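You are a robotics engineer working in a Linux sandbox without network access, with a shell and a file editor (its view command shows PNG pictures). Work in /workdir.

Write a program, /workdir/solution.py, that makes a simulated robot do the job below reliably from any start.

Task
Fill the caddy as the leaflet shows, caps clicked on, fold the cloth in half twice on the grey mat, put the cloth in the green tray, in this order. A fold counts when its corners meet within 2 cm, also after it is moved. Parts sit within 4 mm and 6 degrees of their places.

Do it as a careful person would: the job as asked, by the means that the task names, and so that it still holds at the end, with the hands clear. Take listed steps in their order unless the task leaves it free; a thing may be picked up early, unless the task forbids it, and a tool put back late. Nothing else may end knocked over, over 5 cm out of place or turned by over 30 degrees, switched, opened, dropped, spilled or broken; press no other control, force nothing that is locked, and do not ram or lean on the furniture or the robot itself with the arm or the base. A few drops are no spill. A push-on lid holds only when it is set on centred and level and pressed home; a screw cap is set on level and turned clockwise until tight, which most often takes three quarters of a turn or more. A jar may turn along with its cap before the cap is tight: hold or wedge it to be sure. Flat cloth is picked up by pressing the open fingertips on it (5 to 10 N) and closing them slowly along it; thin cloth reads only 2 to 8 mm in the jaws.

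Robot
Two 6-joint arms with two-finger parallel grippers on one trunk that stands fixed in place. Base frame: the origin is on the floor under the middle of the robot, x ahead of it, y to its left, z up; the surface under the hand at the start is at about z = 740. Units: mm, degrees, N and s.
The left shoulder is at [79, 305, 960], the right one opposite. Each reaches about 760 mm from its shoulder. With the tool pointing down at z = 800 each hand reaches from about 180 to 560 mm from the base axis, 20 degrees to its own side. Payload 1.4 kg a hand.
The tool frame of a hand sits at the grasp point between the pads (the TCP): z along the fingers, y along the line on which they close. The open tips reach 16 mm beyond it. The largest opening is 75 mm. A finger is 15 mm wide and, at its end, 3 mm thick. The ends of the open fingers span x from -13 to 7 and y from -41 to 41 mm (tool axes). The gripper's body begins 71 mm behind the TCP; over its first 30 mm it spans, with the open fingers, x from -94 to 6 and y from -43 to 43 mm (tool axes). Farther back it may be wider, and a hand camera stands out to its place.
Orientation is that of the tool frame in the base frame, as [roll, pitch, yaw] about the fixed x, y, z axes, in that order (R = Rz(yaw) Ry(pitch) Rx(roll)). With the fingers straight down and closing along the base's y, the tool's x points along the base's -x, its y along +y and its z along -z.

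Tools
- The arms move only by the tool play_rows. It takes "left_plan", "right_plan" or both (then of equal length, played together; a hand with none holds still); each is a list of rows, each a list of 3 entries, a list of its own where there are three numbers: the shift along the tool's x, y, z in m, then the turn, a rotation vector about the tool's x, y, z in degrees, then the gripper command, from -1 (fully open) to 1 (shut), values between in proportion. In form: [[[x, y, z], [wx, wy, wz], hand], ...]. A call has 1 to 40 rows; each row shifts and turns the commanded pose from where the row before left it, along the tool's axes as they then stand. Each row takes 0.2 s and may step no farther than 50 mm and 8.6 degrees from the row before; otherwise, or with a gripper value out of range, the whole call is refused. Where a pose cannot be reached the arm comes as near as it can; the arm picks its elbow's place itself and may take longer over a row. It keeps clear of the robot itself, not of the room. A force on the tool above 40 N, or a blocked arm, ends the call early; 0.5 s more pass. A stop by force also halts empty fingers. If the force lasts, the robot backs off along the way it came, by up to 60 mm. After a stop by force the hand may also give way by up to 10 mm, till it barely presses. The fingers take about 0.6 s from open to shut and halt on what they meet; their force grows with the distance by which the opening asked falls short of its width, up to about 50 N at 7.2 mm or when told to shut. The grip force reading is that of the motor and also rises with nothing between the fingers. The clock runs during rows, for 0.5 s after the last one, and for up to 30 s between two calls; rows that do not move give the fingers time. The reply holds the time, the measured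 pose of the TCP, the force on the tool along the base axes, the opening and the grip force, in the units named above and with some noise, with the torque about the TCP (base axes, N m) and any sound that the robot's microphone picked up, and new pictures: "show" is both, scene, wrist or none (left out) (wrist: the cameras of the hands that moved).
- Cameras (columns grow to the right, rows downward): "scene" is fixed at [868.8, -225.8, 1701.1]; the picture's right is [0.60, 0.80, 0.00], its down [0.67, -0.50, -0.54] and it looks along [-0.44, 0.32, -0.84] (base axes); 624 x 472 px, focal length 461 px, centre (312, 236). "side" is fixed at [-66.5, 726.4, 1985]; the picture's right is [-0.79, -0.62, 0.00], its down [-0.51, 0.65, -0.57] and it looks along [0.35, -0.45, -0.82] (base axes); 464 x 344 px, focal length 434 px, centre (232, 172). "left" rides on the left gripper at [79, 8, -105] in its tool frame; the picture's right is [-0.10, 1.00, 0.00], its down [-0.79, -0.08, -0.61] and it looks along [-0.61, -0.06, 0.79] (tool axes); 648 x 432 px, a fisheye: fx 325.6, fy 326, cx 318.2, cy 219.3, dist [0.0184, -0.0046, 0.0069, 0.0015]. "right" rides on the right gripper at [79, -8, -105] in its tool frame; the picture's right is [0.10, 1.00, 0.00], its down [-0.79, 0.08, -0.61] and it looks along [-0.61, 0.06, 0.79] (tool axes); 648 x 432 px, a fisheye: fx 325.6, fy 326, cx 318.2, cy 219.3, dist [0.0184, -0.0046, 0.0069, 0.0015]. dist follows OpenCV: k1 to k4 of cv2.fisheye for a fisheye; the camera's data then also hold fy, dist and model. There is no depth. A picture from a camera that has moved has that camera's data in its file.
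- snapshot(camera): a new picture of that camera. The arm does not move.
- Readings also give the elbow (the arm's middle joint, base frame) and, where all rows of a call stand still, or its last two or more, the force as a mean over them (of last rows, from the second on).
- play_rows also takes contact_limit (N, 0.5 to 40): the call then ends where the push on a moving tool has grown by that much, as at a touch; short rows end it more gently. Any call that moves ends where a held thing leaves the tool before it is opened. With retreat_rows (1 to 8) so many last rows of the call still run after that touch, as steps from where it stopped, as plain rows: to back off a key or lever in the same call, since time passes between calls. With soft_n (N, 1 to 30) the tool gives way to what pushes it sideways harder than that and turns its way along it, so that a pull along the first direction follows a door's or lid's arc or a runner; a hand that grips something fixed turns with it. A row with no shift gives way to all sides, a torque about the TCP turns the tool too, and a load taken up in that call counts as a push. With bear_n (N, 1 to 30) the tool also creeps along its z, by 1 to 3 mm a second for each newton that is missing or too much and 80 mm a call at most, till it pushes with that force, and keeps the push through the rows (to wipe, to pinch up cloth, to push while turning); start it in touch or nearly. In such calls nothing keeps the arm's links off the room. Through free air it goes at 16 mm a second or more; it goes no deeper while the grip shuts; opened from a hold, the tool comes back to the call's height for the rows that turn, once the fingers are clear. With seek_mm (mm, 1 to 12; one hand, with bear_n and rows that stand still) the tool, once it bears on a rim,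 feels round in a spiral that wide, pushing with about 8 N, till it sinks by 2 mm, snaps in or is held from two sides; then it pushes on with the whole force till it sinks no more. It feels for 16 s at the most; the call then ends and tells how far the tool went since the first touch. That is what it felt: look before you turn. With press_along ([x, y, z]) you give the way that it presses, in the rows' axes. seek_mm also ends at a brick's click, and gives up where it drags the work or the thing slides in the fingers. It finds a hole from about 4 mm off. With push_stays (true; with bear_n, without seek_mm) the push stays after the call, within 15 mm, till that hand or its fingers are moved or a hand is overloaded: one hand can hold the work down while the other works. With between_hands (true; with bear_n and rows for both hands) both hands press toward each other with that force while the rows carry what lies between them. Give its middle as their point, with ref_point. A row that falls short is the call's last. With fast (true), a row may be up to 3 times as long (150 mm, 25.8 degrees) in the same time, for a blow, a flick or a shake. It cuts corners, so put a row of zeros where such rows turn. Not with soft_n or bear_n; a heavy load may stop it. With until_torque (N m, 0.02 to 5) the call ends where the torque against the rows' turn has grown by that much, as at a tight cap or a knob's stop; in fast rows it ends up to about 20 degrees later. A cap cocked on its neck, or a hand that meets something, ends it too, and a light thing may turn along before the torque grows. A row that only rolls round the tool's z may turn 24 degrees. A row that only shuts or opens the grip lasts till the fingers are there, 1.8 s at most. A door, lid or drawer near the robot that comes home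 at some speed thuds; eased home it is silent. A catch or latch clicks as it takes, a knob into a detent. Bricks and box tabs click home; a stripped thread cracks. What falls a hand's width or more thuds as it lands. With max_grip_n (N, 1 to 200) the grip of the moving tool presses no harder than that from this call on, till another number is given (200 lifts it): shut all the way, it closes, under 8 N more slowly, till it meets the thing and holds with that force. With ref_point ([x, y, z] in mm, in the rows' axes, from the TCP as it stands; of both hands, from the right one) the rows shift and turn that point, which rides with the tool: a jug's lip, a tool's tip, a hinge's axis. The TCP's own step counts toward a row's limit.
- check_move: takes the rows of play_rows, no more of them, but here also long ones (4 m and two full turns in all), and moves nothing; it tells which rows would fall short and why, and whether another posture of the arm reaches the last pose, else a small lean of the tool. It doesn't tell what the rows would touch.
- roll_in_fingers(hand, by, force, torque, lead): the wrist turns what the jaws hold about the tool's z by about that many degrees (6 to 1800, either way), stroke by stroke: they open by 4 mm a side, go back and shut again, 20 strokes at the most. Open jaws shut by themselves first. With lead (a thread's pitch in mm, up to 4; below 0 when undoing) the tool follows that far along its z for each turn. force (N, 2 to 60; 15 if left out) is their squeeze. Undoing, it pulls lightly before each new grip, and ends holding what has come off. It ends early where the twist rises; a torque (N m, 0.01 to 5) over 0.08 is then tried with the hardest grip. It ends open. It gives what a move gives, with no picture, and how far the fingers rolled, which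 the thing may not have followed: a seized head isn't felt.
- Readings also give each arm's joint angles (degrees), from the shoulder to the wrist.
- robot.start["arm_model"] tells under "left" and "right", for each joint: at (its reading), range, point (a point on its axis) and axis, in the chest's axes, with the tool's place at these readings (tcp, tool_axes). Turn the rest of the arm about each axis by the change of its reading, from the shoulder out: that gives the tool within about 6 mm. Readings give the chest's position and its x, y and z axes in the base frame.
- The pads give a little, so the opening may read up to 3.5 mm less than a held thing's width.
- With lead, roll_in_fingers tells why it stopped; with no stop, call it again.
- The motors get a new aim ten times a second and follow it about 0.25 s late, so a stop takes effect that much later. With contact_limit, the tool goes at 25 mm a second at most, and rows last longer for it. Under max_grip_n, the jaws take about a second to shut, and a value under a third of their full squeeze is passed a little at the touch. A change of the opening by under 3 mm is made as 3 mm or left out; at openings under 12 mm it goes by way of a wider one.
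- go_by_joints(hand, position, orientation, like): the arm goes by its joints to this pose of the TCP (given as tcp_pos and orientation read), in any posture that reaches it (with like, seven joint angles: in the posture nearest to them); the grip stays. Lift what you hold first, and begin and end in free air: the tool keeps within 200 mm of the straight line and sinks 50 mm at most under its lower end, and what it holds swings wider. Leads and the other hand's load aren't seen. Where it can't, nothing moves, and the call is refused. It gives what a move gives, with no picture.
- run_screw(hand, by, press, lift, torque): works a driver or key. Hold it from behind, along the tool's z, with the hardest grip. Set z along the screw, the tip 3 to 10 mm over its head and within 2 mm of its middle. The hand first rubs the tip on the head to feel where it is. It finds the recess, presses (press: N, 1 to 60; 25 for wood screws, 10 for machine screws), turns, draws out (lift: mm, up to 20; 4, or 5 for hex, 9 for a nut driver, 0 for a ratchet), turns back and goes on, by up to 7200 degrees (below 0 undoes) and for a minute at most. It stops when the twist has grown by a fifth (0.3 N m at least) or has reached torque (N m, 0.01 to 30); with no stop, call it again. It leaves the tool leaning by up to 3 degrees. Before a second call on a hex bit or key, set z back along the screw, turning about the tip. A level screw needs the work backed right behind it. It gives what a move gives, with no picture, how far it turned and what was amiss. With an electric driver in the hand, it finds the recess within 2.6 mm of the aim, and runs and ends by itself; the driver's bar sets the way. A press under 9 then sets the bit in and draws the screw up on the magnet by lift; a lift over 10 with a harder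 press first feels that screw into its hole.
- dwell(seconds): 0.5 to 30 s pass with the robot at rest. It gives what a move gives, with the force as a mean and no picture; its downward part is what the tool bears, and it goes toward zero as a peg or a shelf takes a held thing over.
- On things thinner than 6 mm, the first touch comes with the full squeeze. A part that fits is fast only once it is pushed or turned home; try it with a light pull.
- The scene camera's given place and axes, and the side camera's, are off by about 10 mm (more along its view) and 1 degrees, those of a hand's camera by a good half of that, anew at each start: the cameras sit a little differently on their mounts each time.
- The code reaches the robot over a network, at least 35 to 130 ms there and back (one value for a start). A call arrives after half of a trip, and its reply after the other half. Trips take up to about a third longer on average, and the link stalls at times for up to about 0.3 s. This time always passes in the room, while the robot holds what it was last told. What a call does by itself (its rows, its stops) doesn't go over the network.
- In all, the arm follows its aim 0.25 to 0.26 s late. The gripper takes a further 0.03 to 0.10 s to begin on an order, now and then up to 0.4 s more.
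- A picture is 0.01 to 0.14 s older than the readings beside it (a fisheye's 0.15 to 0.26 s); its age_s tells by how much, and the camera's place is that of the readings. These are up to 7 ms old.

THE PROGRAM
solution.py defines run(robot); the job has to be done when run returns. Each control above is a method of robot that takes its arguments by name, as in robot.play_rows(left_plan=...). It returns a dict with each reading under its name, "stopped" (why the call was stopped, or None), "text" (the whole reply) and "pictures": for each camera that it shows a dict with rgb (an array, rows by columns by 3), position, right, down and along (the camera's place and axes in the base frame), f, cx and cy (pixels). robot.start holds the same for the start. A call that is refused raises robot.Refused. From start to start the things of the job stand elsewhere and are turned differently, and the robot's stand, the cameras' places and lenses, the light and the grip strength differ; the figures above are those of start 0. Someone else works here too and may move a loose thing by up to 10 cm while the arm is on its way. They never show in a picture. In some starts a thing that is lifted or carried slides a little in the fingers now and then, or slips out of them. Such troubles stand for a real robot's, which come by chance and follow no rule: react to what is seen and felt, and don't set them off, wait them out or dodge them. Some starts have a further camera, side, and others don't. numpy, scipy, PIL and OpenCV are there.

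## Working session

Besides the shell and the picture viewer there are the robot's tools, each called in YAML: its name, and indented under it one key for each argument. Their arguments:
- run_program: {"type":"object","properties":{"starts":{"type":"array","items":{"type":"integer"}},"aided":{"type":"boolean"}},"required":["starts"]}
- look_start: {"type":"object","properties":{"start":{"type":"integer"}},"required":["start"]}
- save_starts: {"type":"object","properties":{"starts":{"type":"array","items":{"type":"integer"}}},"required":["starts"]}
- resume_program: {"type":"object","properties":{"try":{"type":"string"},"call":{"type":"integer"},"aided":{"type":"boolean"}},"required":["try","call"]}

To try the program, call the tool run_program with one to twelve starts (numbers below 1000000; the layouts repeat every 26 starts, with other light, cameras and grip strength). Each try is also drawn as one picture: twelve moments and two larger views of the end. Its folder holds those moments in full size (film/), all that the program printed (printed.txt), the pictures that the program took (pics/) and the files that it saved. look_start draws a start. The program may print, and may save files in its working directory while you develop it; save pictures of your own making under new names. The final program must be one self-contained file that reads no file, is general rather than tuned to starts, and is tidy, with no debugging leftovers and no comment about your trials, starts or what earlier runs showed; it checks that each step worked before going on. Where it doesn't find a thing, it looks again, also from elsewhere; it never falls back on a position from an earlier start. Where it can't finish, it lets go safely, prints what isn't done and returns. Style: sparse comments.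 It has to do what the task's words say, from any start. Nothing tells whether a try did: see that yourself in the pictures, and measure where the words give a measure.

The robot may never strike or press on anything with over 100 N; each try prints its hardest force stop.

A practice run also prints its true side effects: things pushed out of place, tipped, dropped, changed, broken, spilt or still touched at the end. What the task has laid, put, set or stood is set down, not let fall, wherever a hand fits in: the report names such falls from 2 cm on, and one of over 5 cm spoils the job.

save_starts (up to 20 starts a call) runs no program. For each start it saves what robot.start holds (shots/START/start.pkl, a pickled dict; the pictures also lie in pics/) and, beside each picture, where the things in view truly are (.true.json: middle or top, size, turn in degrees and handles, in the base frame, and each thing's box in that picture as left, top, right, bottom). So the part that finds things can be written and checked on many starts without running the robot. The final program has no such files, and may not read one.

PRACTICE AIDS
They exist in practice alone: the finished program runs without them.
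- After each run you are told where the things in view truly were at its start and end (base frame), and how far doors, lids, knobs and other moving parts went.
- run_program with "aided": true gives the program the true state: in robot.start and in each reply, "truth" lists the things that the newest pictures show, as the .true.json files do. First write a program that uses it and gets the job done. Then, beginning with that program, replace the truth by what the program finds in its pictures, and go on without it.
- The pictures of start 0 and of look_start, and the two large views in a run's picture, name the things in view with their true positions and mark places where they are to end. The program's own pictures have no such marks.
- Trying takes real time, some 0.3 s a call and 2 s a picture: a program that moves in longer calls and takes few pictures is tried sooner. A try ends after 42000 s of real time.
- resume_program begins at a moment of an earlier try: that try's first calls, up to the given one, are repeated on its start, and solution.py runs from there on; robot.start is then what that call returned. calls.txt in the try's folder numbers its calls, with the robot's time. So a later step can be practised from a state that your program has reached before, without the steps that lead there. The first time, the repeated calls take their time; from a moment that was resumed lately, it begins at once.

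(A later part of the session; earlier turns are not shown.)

View /workdir/tmp/a.png

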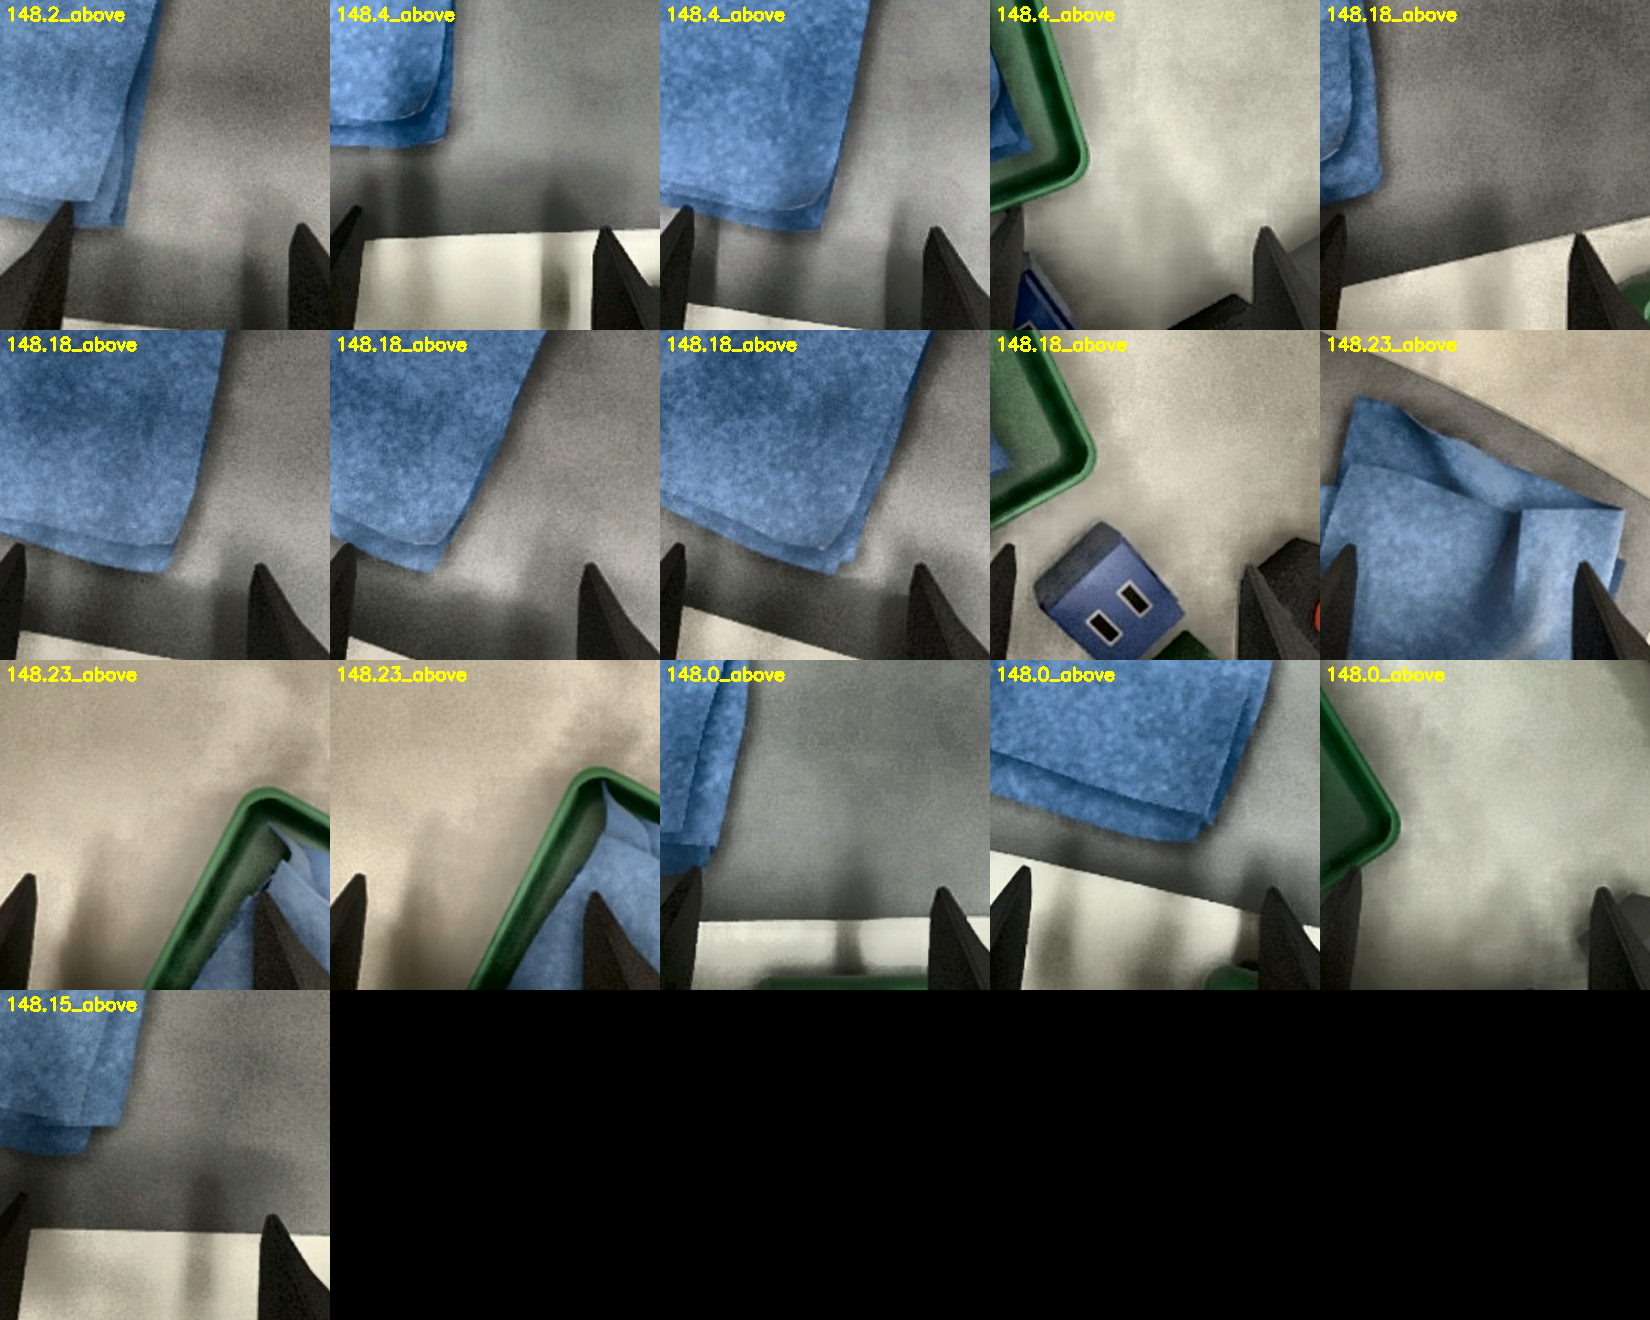

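```bash
cd /workdir && for r in 147 148; do ./uv.sh $r above gripped lifted | sed 's/F1 [^ ]* //; s/truth1//; s/ above/ A/g; s/gripped/G/; s/lifted/L/; s/ S[0-9]*\/[0-9]*//g' | grep G| sed -E 's/(L [^ ]*).*/\1/' | cut -c1-220; done; grep -h "pinch right tilt 2" runs/147_*/out.txt | sed -E 's/ +/ /g'
```

```text
1:  A 3,7,0|-6,7,1|-25,-8,9 A 12,13,0|-6,7,2|-12,2,7 A 20,17,0|-4,8,1|4,8,4 G 24,7,17|-1,1,0|0,1,19 L 18,7,52|-3,1,31|-7,1,49
3:  A -12,-1,5|-4,-4,9|-23,-2,10 A -7,1,6|-1,-4,8|-8,3,10 A -2,-1,8|-1,-4,8|-4,0,12 G -1,1,3|-1,1,1|-4,1,5 L -1,0,2|-1,1,1|-4,1,3
8:  A -9,-2,6|-4,1,6|-10,-3,10 A -7,-1,7|-4,1,7|-6,0,11 G -6,0,3|-1,0,1|-7,0,4 L -6,1,3|-3,0,2|-7,0,4
10:  A -11,1,4|-4,-4,10|-21,-1,10 A -4,6,7|-2,-4,9|-8,4,11 A -2,6,7|-1,-4,8|-4,3,11 G 1,0,2|1,1,1|-4,1,4 L 1,1,3|0,0,2|-5,1,4
11:  A -7,1,9|-7,-3,9|-15,-2,12 A 0,11,5|-4,-3,5|-2,12,11 A 1,11,5|-4,-3,4|-1,9,10 G -2,-1,2|-2,-1,1|-5,1,8 L -3,0,2|-4,-1,1|-8,1,7
12:  A 1,1,6|1,-2,5|-21,1,10 A 1,1,5|1,-2,4|-5,5,10 G 2,1,2|1,1,1|-4,1,4 L 1,0,3|1,0,2|-4,0,4
13:  A 6,1,1|-5,1,2|-13,-3,12 A 6,1,3|-5,1,2|3,4,7 G 8,1,4|-6,0,2|1,3,8 L 7,-4,51|-6,-6,46|-1,-5,53
14:  A 9,2,2|-1,4,2|1,2,5 G 10,0,13|-1,1,2|-4,1,7 L 8,1,14|-1,2,2|-5,2,6
0: d(0,8,11,14) A -1,3,5|3,-6,5|-17,-3,5 A -1,4,5|1,-6,7|-6,4,7 G -5,1,3|-4,1,1|-9,1,10 L -13,2,8|-4,0,0|-19,4,6
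2: A -9,-2,7|-5,-5,7|-18,-3,10 G -11,0,3|-4,0,2|-16,1,14 STUCK a pose was out of reach
4: A -9,1,4|-1,1,9|-15,2,17 A -4,1,7|1,1,9|-10,4,18 G -3,0,3|4,-1,1|-21,-1,20 L -4,0,1|1,0,2|-28,1,15
5: d(0,8,11,14) A -15,2,3|-4,-6,6|-23,1,9 A -12,1,4|-3,-7,5|-16,-1,8 A -3,6,3|-3,-7,3|-6,6,8 G -6,1,3|-5,1,2|-7,1,6 L -6,1,1|-5,1,0|-13,4,7
13: A 2,8,3|-4,2,2|3,-4,5 G 3,0,6|-3,0,1|3,0,7 L 1,1,7|-3,0,0|0,0,8
15: A 7,11,1|6,-6,7|-6,0,9 G 11,-1,10|8,-1,0|-4,1,25 STUCK a pose was out of reach
18: A 3,-1,4|2,4,3|-21,3,17 A 4,-1,3|2,4,2|-6,9,15 A 4,-1,3|2,4,2|-8,6,16 A 3,-10,4|2,1,4|-10,-7,15 G 0,0,15|1,-1,1|-27,7,32 L -6,0,15|0,0,2|-37,9,21
22: A -11,5,5|-4,-2,7|-19,-4,7 A -8,12,5|-3,-1,8|-6,12,9 A -6,8,5|-1,-1,5|-5,6,9 G -5,1,2|-1,0,1|-4,0,4 STUCK a pose was out of reach
23: A 23,-16,0|-7,13,4|-4,-1,10 G 19,4,18|-6,6,3|-6,0,17 L 12,2,23|-13,10,6|-13,-1,16
 pinch right tilt 27 z -0.7 0.1 -> 0.5 inner slid -24.6 opening 3.8
 pinch right tilt 26 z -0.2 -0.8 -> -1.0 inner slid -23.5 opening 1.9
 pinch right tilt 2 z -1.4 -0.9 -> -1.0 inner slid 4.7 opening 1.8
 pinch right tilt 26 z -1.8 -3.4 -> -3.1 inner slid -28.5 opening 3.5
 pinch right tilt 2 z -1.1 -0.2 -> -0.4 inner slid 3.8 opening 2.7
 pinch right tilt 27 z -1.5 -2.2 -> -1.7 inner slid -21.9 opening 2.0
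 pinch right tilt 27 z -0.2 -0.2 -> -0.5 inner slid -29.1 opening 4.4
 pinch right tilt 2 z 0.0 0.5 -> 0.6 inner slid 3.0 opening 1.9
 pinch right tilt 26 z -0.5 -0.9 -> -1.2 inner slid -24.0 opening 3.4
 pinch right tilt 26 z 0.1 -0.9 -> -1.1 inner slid -20.9 opening 2.5
 pinch right tilt 2 z -0.8 0.1 -> 0.1 inner slid 0.8 opening 1.9
 pinch right tilt 27 z -0.6 -1.5 -> -1.6 inner slid -20.9 opening 1.9
```

```bash
cd /workdir && ls runs/148_start4/ck_* runs/148_start18/ck_*; grep -n "def restore" -A12 dev/dbg.py; grep -n "def checkpoint" -A4 dev/dbg.py; for s in 4 18 5; do grep -E "^(laid|combed|above|   inset)" runs/148_start$s/out.txt | sed -E 's/ +/ /g' | sed -n '4,7p'; done;  ./cv.sh 5 "148_start4/v_*combed*" "148_start4/v_*raised*" "148_start4/v_*stack*" "148_start4/v_*lifted*" "148_start4/v_*aslant*" "148_start18/v_*stack*" "148_start18/v_*lifted*" "148_start13/v_*lifted*" "148_start13/v_*aslant*"
```

```text
runs/148_start18/ck_159_fold-again_343.4.pkl
runs/148_start18/ck_222_stow_520.8.pkl
runs/148_start18/ck_86_fold-once_204.1.pkl
runs/148_start4/ck_133_fold-again_300.9.pkl
runs/148_start4/ck_187_stow_465.6.pkl
runs/148_start4/ck_94_fold-once_213.3.pkl
 inset -28 24
laid12 109 c3 -39,-121, 7| -27, 25, 15| -1, 1, 10| -27, 24, 6| SPREAD 40 xy 37 top 20 3.2 42.4 
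combed 112 c3 -17,-138, 6| -6, 6, 4| 1, 0, 7| -4, 8, 5| SPREAD 10 xy 9 top 17 44.5 42.4 
above 119 c3 -22,-134, 18| -6, 7, 4| -0, 1, 9| -9, 12, 17| SPREAD 23 xy 15 top 18 44.5 75.0 
 inset -29 27
laid36 104 c3 -60,-119, 10| -37, 32, 20| 1, 4, 11| -31, 28, 9| SPREAD 53 xy 49 top 37 2.6 42.9 
combed 107 c3 -39,-135, 7| 0, -2, 4| 4, 1, 3| -10, 12, 6| SPREAD 18 xy 18 top 31 44.0 42.9 
above 114 c3 -42,-130, 18| 1, -3, 4| 4, 1, 3| -13, 17, 17| SPREAD 28 xy 24 top 30 44.0 74.7 
 inset -25 27
laid0 71 c3 -50,-122, 17| -20, 30, 17| -7, -2, 6| -25, 27, 16| SPREAD 40 xy 37 top 26 43.9 2.3 
combed 74 c3 -41,-132, 10| -9, 12, 3| -7, -2, 6| -16, 17, 9| SPREAD 25 xy 23 top 24 43.9 43.7 
above 80 c3 -41,-132, 10| -9, 12, 3| -7, -2, 6| -16, 17, 9| SPREAD 25 xy 23 top 24 43.9 74.5 
```

View /workdir/tmp/a.png

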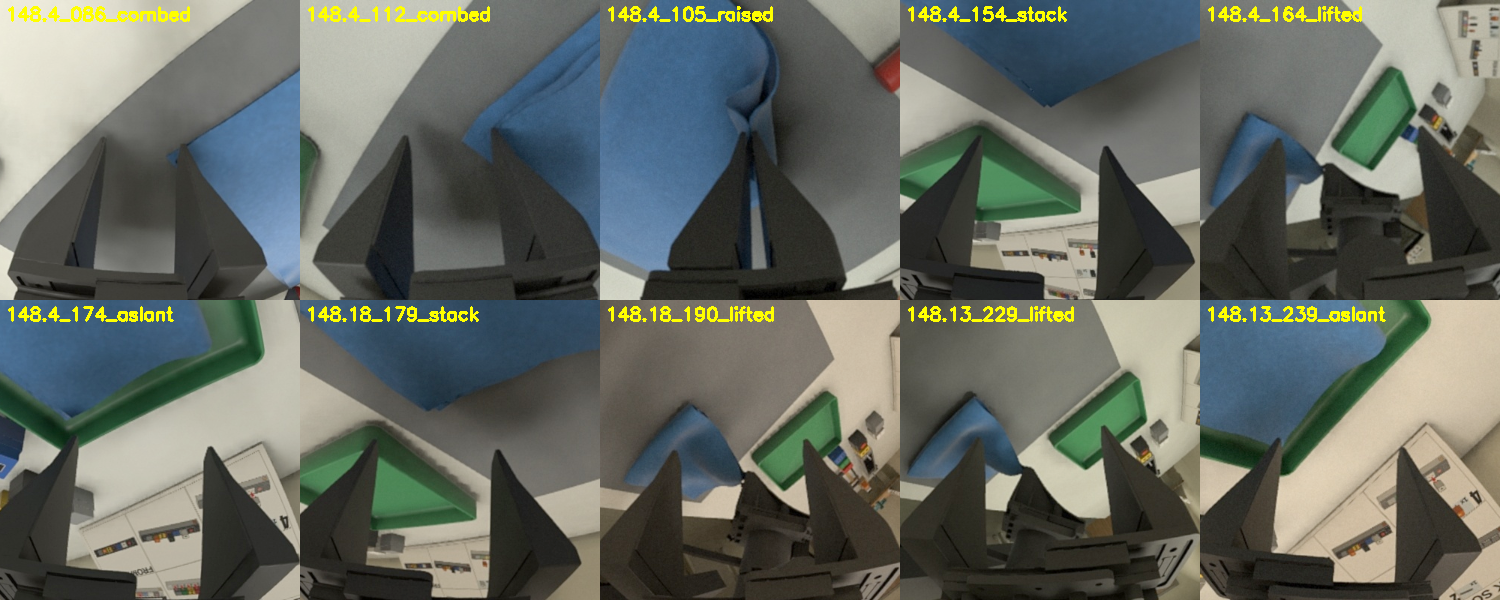

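```bash
cd /workdir && cat > f2.py <<'EOF'
import sys,glob,re,numpy as np
rows=[]
for d in sorted(glob.glob('runs/1[2-9]?_start*')):
    r=int(d[5:8])
    if r<int(sys.argv[1]): continue
    try: L=[re.sub(' +',' ',l).strip() for l in open(d+'/out.txt',errors='ignore')]
    except: continue
    k=[i for i,l in enumerate(L) if l.startswith('inset ')]
    if not k: continue
    k=k[0]
    P=lambda l:[np.array(p.split(' c3 ')[-1].split(','),float) for p in l.split('|')[:-1]]
    try:
        pin=[l for l in L[:k] if l.startswith('pinch')][-1];end=[l for l in L[:k] if l.startswith('end ')][-1];ra=[l for l in L[:k] if l.startswith('raised')]
        laid=[l for l in L[k:] if l.startswith('laid')][0];ab=[l for l in L[k:] if l.split(' ')[0] in('above','FOLD_AGAIN','opened')][0]
        uv=lambda p:'%3d,%3d,%2d'%(round((p[0]-p[1])*.707),round((p[0]+p[1])*.707),p[2])
        e=P(end)[1]
        rows.append((P(ab)[3][2],'%-7s %s n%d tilt %2s slid %4s op %s | c0 in %3d side %3d | %-13s laid c3 %s | end c3 %s c0 %s'%(d[5:].replace('_start','/')[:7],pin.split()[1][0],len(ra),pin.split()[3],pin.split()[-3],pin.split()[-1],round(-(e[0]+e[1])*.707),round((e[0]-e[1])*.707),L[k][6:],uv(P(laid)[3]),uv(P(ab)[3]),uv(P(ab)[1]))))
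    except Exception as e: pass
for z,l in sorted(rows): print(l)
EOF
python3 f2.py 132
```

```text
145/0   l n2 tilt  8 slid  0.5 op 2.5 | c0 in  -8 side  12 | -32 33        laid c3 -47, -8,20 | end c3 -21,-11, 5 c0   8,  8, 2
147/14  l n1 tilt  8 slid  0.4 op 2.8 | c0 in  12 side   2 | -22 29        laid c3 -40,  4,22 | end c3   1,  2, 5 c0   9,  2, 2
148/0   l n1 tilt  8 slid  0.9 op 2.3 | c0 in   6 side   6 | -26 27        laid c3 -39, -2,14 | end c3 -17, -3, 5 c0  -1,  3, 5
148/13  l n1 tilt  9 slid  2.8 op 3.4 | c0 in  12 side   2 | -27 28        laid c3 -35,  5,22 | end c3   3, -4, 5 c0   2,  8, 3
146/12  l n1 tilt  9 slid  1.3 op 2.3 | c0 in  13 side   0 | -23 25        laid c3 -30, -4,10 | end c3   8,  4, 6 c0   8, -3, 5
145/5   r n1 tilt  9 slid  1.4 op 3.0 | c0 in   6 side  12 | -24 27        laid c3 -36, -5,18 | end c3 -23, -4, 7 c0 -11,  2, 5
148/22  r n1 tilt 28 slid -1.6 op 2.7 | c0 in  10 side   3 | -31 15        laid c3 -35, -8,11 | end c3 -19, -4, 7 c0 -11,  5, 5
145/12  l n1 tilt  9 slid -0.3 op 2.0 | c0 in  11 side   2 | -28 24        laid c3 -35, -6,15 | end c3 -17, -1, 9 c0   4, -1, 5
145/23  r n1 tilt 22 slid -1.9 op 3.4 | c0 in   6 side   6 | -20 28        laid c3 -33, -1,14 | end c3 -23, -3, 9 c0   6,  0, 5
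146/3   l n1 tilt  8 slid -0.9 op 2.8 | c0 in   9 side   4 | -25 25        laid c3 -35, -4,15 | end c3  -4, -2, 9 c0   0,  3, 5
146/4   l n2 tilt  8 slid -1.0 op 3.0 | c0 in  -2 side  21 | -34 31        laid c3 -46,-11,20 | end c3  -5, -8, 9 c0  -1, 17, 3
147/1   r n2 tilt 15 slid  0.9 op 2.3 | c0 in  -2 side   5 | -33 34        laid c3 -47,-11,16 | end c3 -25, -8, 9 c0   3,  7, 0
148/15  l n1 tilt  8 slid -0.1 op 2.9 | c0 in  10 side  10 | -24 26        laid c3 -40,  0,14 | end c3  -6,  0, 9 c0   7, 11, 1
148/5   r n1 tilt  9 slid  1.2 op 2.3 | c0 in  13 side   3 | -25 27        laid c3 -37,  1,16 | end c3 -23,  1, 9 c0 -15,  2, 3
147/10  l n1 tilt  9 slid  0.3 op 2.8 | c0 in  11 side   2 | -26 25        laid c3 -37, -1,11 | end c3 -21, -1,10 c0 -11,  1, 4
147/12  l n1 tilt  9 slid  0.1 op 2.0 | c0 in   8 side   4 | -24 25        laid c3 -36, -5,13 | end c3 -21,  1,10 c0   1,  1, 6
147/3   l n1 tilt  9 slid -0.2 op 2.8 | c0 in  12 side   4 | -25 25        laid c3 -39, -2,13 | end c3 -23, -2,10 c0 -12, -1, 5
147/8   l n1 tilt  8 slid  0.2 op 2.6 | c0 in  10 side   0 | -24 24        laid c3 -36, -4,15 | end c3 -10, -3,10 c0  -9, -2, 6
148/2   l n1 tilt  9 slid -0.2 op 2.9 | c0 in  13 side   1 | -24 25        laid c3 -33, -2,11 | end c3 -18, -3,10 c0  -9, -2, 7
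148/23  r n1 tilt 24 slid  2.4 op 4.1 | c0 in   4 side   9 | -22 28        laid c3 -36,  1,19 | end c3  -4, -1,10 c0  23,-16, 0
145/14  l n1 tilt  9 slid -0.3 op 2.2 | c0 in  10 side   4 | -27 25        laid c3 -38, -3,10 | end c3 -24, -1,11 c0   1,  0, 6
146/14  l n1 tilt  8 slid  0.4 op 2.8 | c0 in   6 side   6 | -26 25        laid c3 -35, -2,11 | end c3  -5, -2,11 c0   2,  4, 9
147/11  l n1 tilt  9 slid  0.1 op 2.8 | c0 in  10 side   1 | -24 24        laid c3 -33, -1,14 | end c3 -15, -2,12 c0  -7,  1, 9
147/13  l n1 tilt  9 slid  0.4 op 3.4 | c0 in   9 side   2 | -26 27        laid c3 -37, -6,14 | end c3 -13, -3,12 c0   6,  1, 1
141/4   l n3 tilt  8 slid -0.5 op 3.6 | c0 in  20 side   1 | -33 36        laid c3 -47, -6,11 | end c3 -17, -6,13 c0  16, -8,10
145/3   l n1 tilt  8 slid -0.3 op 3.1 | c0 in   8 side   4 | -24 24        laid c3 -30,  0,11 | end c3  -8,  4,13 c0   0,  7,10
141/12  l n2 tilt  8 slid -0.1 op 3.5 | c0 in   1 side   3 | -34 34        laid c3 -45, -6, 9 | end c3 -13, -1,15 c0   2, -2, 4
141/3   l n2 tilt  8 slid  0.1 op 3.6 | c0 in   1 side  -1 | -33 33        laid c3 -43, -2, 8 | end c3 -16, -4,15 c0   8,-12, 6
145/4   l n1 tilt 11 slid -0.9 op 2.5 | c0 in  11 side   2 | -26 25        laid c3 -35, -1, 5 | end c3 -28,  1,15 c0  13,  3, 0
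138/14  r n2 tilt 22 slid -1.2 op 2.8 | c0 in   1 side   6 | -42 17        laid c3 -45,-13,10 | end c3  -7,-10,16 c0  10, -3, 2
138/4   l n1 tilt 12 slid  1.8 op 3.4 | c0 in  11 side   4 | -25 25        laid c3 -38,-11,11 | end c3 -18,  0,16 c0   7,  6, 9
146/5   r n1 tilt  9 slid  3.2 op 3.5 | c0 in  10 side  -4 | -26 28        laid c3 -40, -4, 9 | end c3 -10,  0,16 c0 -11,-12, 4
138/3   l n1 tilt 17 slid  1.3 op 3.1 | c0 in  10 side   1 | -26 24        laid c3 -36,  6, 6 | end c3 -13,  0,17 c0   6,  1, 2
145/18  l n1 tilt 17 slid  1.6 op 3.3 | c0 in  13 side   4 | -23 26        laid c3 -33, -1,11 | end c3  -9,  5,17 c0  13,  4, 0
146/0   l n1 tilt  9 slid  3.5 op 3.8 | c0 in   2 side   4 | -24 28        laid c3 -32,-11,10 | end c3  -7,  0,17 c0  21,  2, 0
148/18  l n1 tilt 14 slid  2.8 op 2.6 | c0 in  11 side   1 | -29 27        laid c3 -42, -2, 9 | end c3 -21,  3,17 c0   3, -1, 4
148/4   l n1 tilt  9 slid  0.7 op 3.6 | c0 in   8 side   1 | -28 24        laid c3 -36, -2, 6 | end c3 -15,  2,17 c0  -9,  1, 4
141/0   l n1 tilt  8 slid -3.7 op 3.6 | c0 in   6 side   2 | -13 41        laid c3 -35, 20,16 | end c3 -13,  8,18 c0   4,  8, 3
141/14  l n1 tilt  8 slid  2.3 op 6.0 | c0 in  10 side   1 | -19 45        laid c3 -30, 31,23 | end c3   8, -9,19 c0   8,-14, 6
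141/18  l n1 tilt 12 slid -0.5 op 3.0 | c0 in  13 side   2 | -17 46        laid c3 -34, 28,17 | end c3  -1, -7,21 c0  -4,-29, 0
```

```bash
cd /workdir && cat > zr.sh <<'EOF'
#!/bin/bash
# zr.sh cols globs : zoom on the fingertips
python3 - "$@" <<'PY'
import glob,cv2,sys,numpy as np
from mont import mont
F=[sorted(glob.glob('runs/'+g))[-1] for g in sys.argv[2:]];ims=[]
for f in F:
    im=cv2.imread(f)[110:250,250:390];l=cv2.cvtColor(im,cv2.COLOR_BGR2LAB);l[...,0]=cv2.createCLAHE(3,(2,2)).apply(l[...,0])
    ims.append(cv2.resize(cv2.cvtColor(l,cv2.COLOR_LAB2BGR),(300,300),interpolation=cv2.INTER_CUBIC))
mont(ims,int(sys.argv[1]),'tmp/a.png',1,[f[5:8]+'.'+f.split('/')[1].split('start')[1]+f.split('/')[-1][5:-4] for f in F])
PY
EOF
chmod +x zr.sh; A=""; for x in 147/14 148/13 148/0 146/12 145/5  147/10 147/12 147/3 147/8 148/2  148/4 148/18 146/0 145/18 146/5; do A="$A ${x%/*}_start${x#*/}/v_*raised*"; done; set -f; ./zr.sh 5 $A
```

```text
(no output)
```

View /workdir/tmp/a.png

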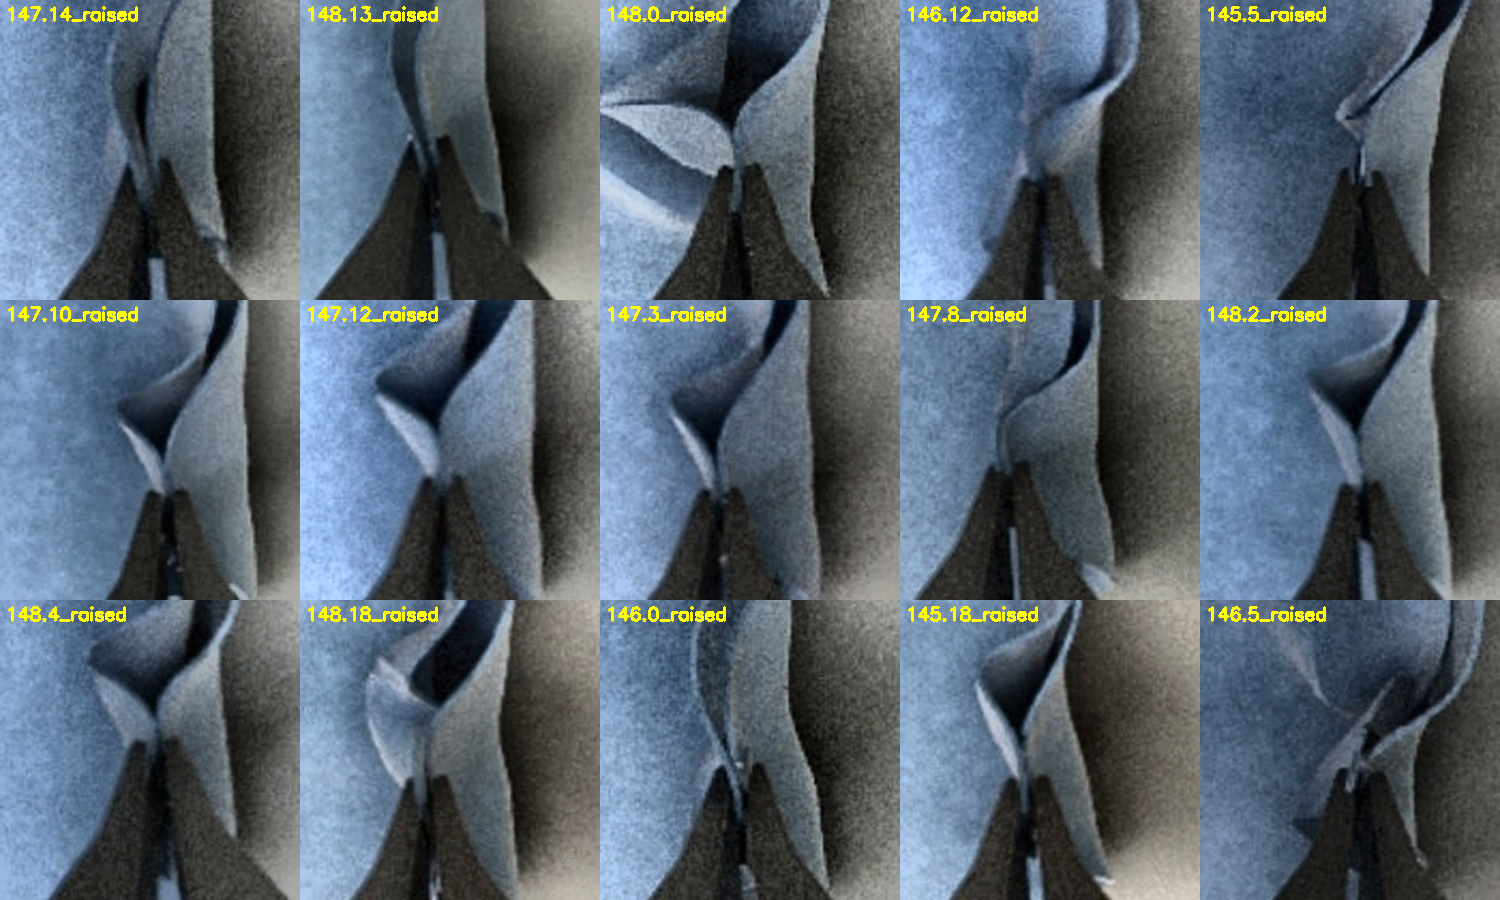

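```bash
cd /workdir && for s in 20 1; do echo == $s; sed -n '/site/,$p' runs/148_start$s/out.txt | sed -E 's/ +/ /g' | grep -v -E '^ *[~^]|^ (self|return|sizes|u, s|raise)' | head -32 | cut -c1-150; done; echo == 23;  sed -n '/site/,/inset -/p' runs/148_start23/out.txt | sed -E 's/ +/ /g' | cut -c1-150
```

```text
== 20
 site [20. -8.] right
end left 61 c3 83, 161, 1| -303, -55, -2| -300, -71, 0| 305 289 top 16 33.9 75.1 err -1.9,0.7
 pinch left tilt 8 z 2.2 3.0 -> 2.8 inner slid 3.2 opening 0.0
end right 72 c3 83, 161, 1| -300, -55, -2| -300, -71, 0| 304 289 top 16 0.0 38.0 err -0.0,-0.7
 pinch right tilt 8 z -1.4 0.7 -> 0.4 inner slid 3.3 opening 1.7
end left 82 c3 83, 161, 1| -300, -55, -2| -276, -47, 0| 287 289 top 16 38.0 2.0 err -3.5,-1.2
 pinch left tilt 12 z 0.6 3.1 -> 2.7 inner slid 4.9 opening 2.0
 insets [33. 16.] [ 31. -23.] span 264
far left 91 c3 46, 115, 1| -202,-116, 1| -119, 42,232| 286 295 top 246 0.9 1.7 err 8.3,-0.1
far right 92 c3 46, 115, 1| -202,-116, 1| -119, 42,232| 286 295 top 246 0.9 1.7 err 4.9,-0.0
 at [ 54. 115.] [ 69. -179.]
far left 94 c3 49, 110, 1| -214,-111, 0| -169, 59,162| 201 290 top 176 0.9 1.7 err 6.4,-1.6
far right 95 c3 49, 110, 1| -214,-111, 0| -169, 59,162| 201 290 top 176 0.9 1.7 UNSEEN
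 at [ 55. 108.] [ 69. -179.]
far left 97 c3 49, 110, 1| -212,-110, 0| -38, 7, 60| 226 291 top 74 0.9 1.7 err 6.9,-1.1
far right 98 c3 49, 110, 1| -212,-110, 0| -38, 7, 60| 226 291 top 74 0.9 1.7 UNSEEN
 at [ 56. 109.] [ 69. -179.]
STUCK the cloth is out of reach
== 1
 site [-20. 7.] right
end left 142 c3 154, 169, 1| -298, -79, 0| -293, -94, 2| 306 289 top 16 34.2 75.0 err 0.1,-1.7
 pinch left tilt 30 z -2.7 -1.2 -> -0.7 inner slid 3.5 opening 4.5
end right 154 c3 152, 171, 1| -262, -91, 0| -294, -94, 2| 287 291 top 17 3.6 38.0 err 1.3,-0.8
 pinch right tilt 2 z -1.9 -0.5 -> -0.4 inner slid 1.8 opening 3.6
 insets [ 29. -12.] [24. 22.] span 279
 JUMP 162 red marker cap [631. -65. 752.] [533. -81. 752.]
far left 163 c3 -0, 177, 1| -111, -52,222| -128, -17,247| 271 307 top 248 2.0 1.7 UNSEEN
far right 164 c3 -0, 177, 1| -111, -52,222| -128, -17,247| 271 307 top 248 2.0 1.7 UNSEEN
 at [-18. 168.] [ 8. -139.]
far left 166 c3 -22, 174, 11| -164, -58,144| -179, -31,176| 277 306 top 177 2.0 1.7 err 8.8,-4.4
far right 167 c3 -22, 174, 11| -164, -58,144| -179, -31,176| 277 306 top 177 2.0 1.7 err 2.3,-2.0
 at [-14. 169.] [ 22. -131.]
far left 169 c3 -23, 174, 11| -79, -43, 40| -89, -12, 74| 274 306 top 77 2.0 1.7 err 10.4,-9.7
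far right 170 c3 -23, 176, 1| -79, -45, 50| -89, -12, 74| 274 308 top 77 2.0 1.7 err 1.6,-1.0
 at [-14. 163.] [ 21. -130.]
laid3 176 c3 -23, 176, 1| -23, -37, 1| -29, -2, 19| 273 307 top 28 2.0 1.7 
combed 179 c3 -23, 176, 1| 14, -14, 8| -7, -8, 0| 297 307 top 20 41.0 41.7 
Traceback (most recent call last):
 File "solution.py", line 2565, in run
 getattr(b, name)(); b.park(b.left); b.park(b.right); b.shot(name); b.tell(name.upper()); b.stage = k + 1; checkpoint(b, name.replace('_', '-'))
 File "solution.py", line 2188, in fold_once
 File "solution.py", line 2116, in unroll
 File "solution.py", line 1940, in carry
 File "solution.py", line 999, in follow
 File "solution.py", line 977, in play
 File "solution.py", line 977, in <genexpr>
 File "solution.py", line 356, in steps
 File "solution.py", line 55, in turn_of
 File "scipy/spatial/transform/_rotation.pyx", line 1159, in scipy.spatial.transform._rotation.Rotation.from_matrix
== 23
 site [-20. -8.] right
end left 14 c3 92, 143, 1| -307, -25, -2| -305, -42, 0| 305 288 top 16 33.6 74.9 err -1.0,-0.3
 pinch left tilt 2 z -0.6 0.3 -> 0.6 inner slid 0.8 opening 0.0
end right 25 c3 84, 149, 1| -295, -35, -2| -305, -42, 0| 301 295 top 16 0.0 37.9 err -0.5,-0.7
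 pinch right tilt 1 z 0.8 1.0 -> 1.0 inner slid 0.5 opening 4.1
end left 35 c3 84, 149, 1| -296, -35, -2| -285, -23, 0| 285 295 top 19 37.9 1.9 err -1.5,-0.2
 pinch left tilt 5 z -1.9 0.8 -> 0.4 inner slid 4.0 opening 1.9
 insets [26. 15.] [ 23. -28.] span 270
far left 46 c3 3, 173, 1| -110, -52,235| -123, -8,233| 262 306 top 252 1.9 1.9 UNSEEN
far right 47 c3 3, 173, 1| -110, -52,235| -123, -8,233| 262 306 top 252 1.9 1.9 err 1.1,-2.1
 at [-18. 153.] [ 34. -134.]
far left 49 c3 -35, 164, 1| -161, -60,164| -181, -16,164| 261 307 top 183 1.9 1.9 err 2.2,2.1
far right 50 c3 -35, 164, 1| -161, -60,164| -181, -16,164| 261 307 top 183 1.9 1.9 err 3.3,-0.0
 at [-33. 166.] [ 8. -140.]
far left 52 c3 -35, 164, 1| -80, -34, 63| -85, 12, 61| 262 308 top 79 1.9 1.9 err 1.9,1.4
far right 53 c3 -35, 164, 1| -80, -34, 63| -85, 12, 61| 262 308 top 79 1.9 1.9 err 2.1,0.6
 at [-33. 165.] [ 5. -141.]
laid0 59 c3 -35, 164, 1| -21, -27, 6| -27, 19, 8| 262 308 top 26 1.9 1.9 
combed 62 c3 -35, 164, 1| 0, -1, 3| -2, 4, 8| 303 308 top 20 43.7 43.4 
opened 66 c3 -35, 164, 1| 4, -9, 13| -4, 7, 12| 292 308 top 20 43.7 43.4 
 over [4. 1.]
opened 67 c3 -35, 164, 1| 4, -9, 13| -4, 7, 12| 292 308 top 20 43.7 43.4 
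 over [-1. -1.]
FOLD_ONCE 70 c3 -35, 164, 1| 4, -9, 13| -4, 7, 12| 292 308 top 20 43.7 43.4 
checkpoint 70 fold-once
end right 73 c3 -35, 164, 1| 4, -9, 13| -4, 7, 12| 292 308 top 20 43.7 40.3 err 8.1,4.1
 pinch right tilt 24 z 0.1 2.8 -> 1.5 inner slid 2.4 opening 4.1
raised 82 c3 -70, 97, 43| 13, -7, 5| -1, 15, 11| 228 253 top 49 43.7 2.2 
 blue 0.00 21
 inset -22 28
```

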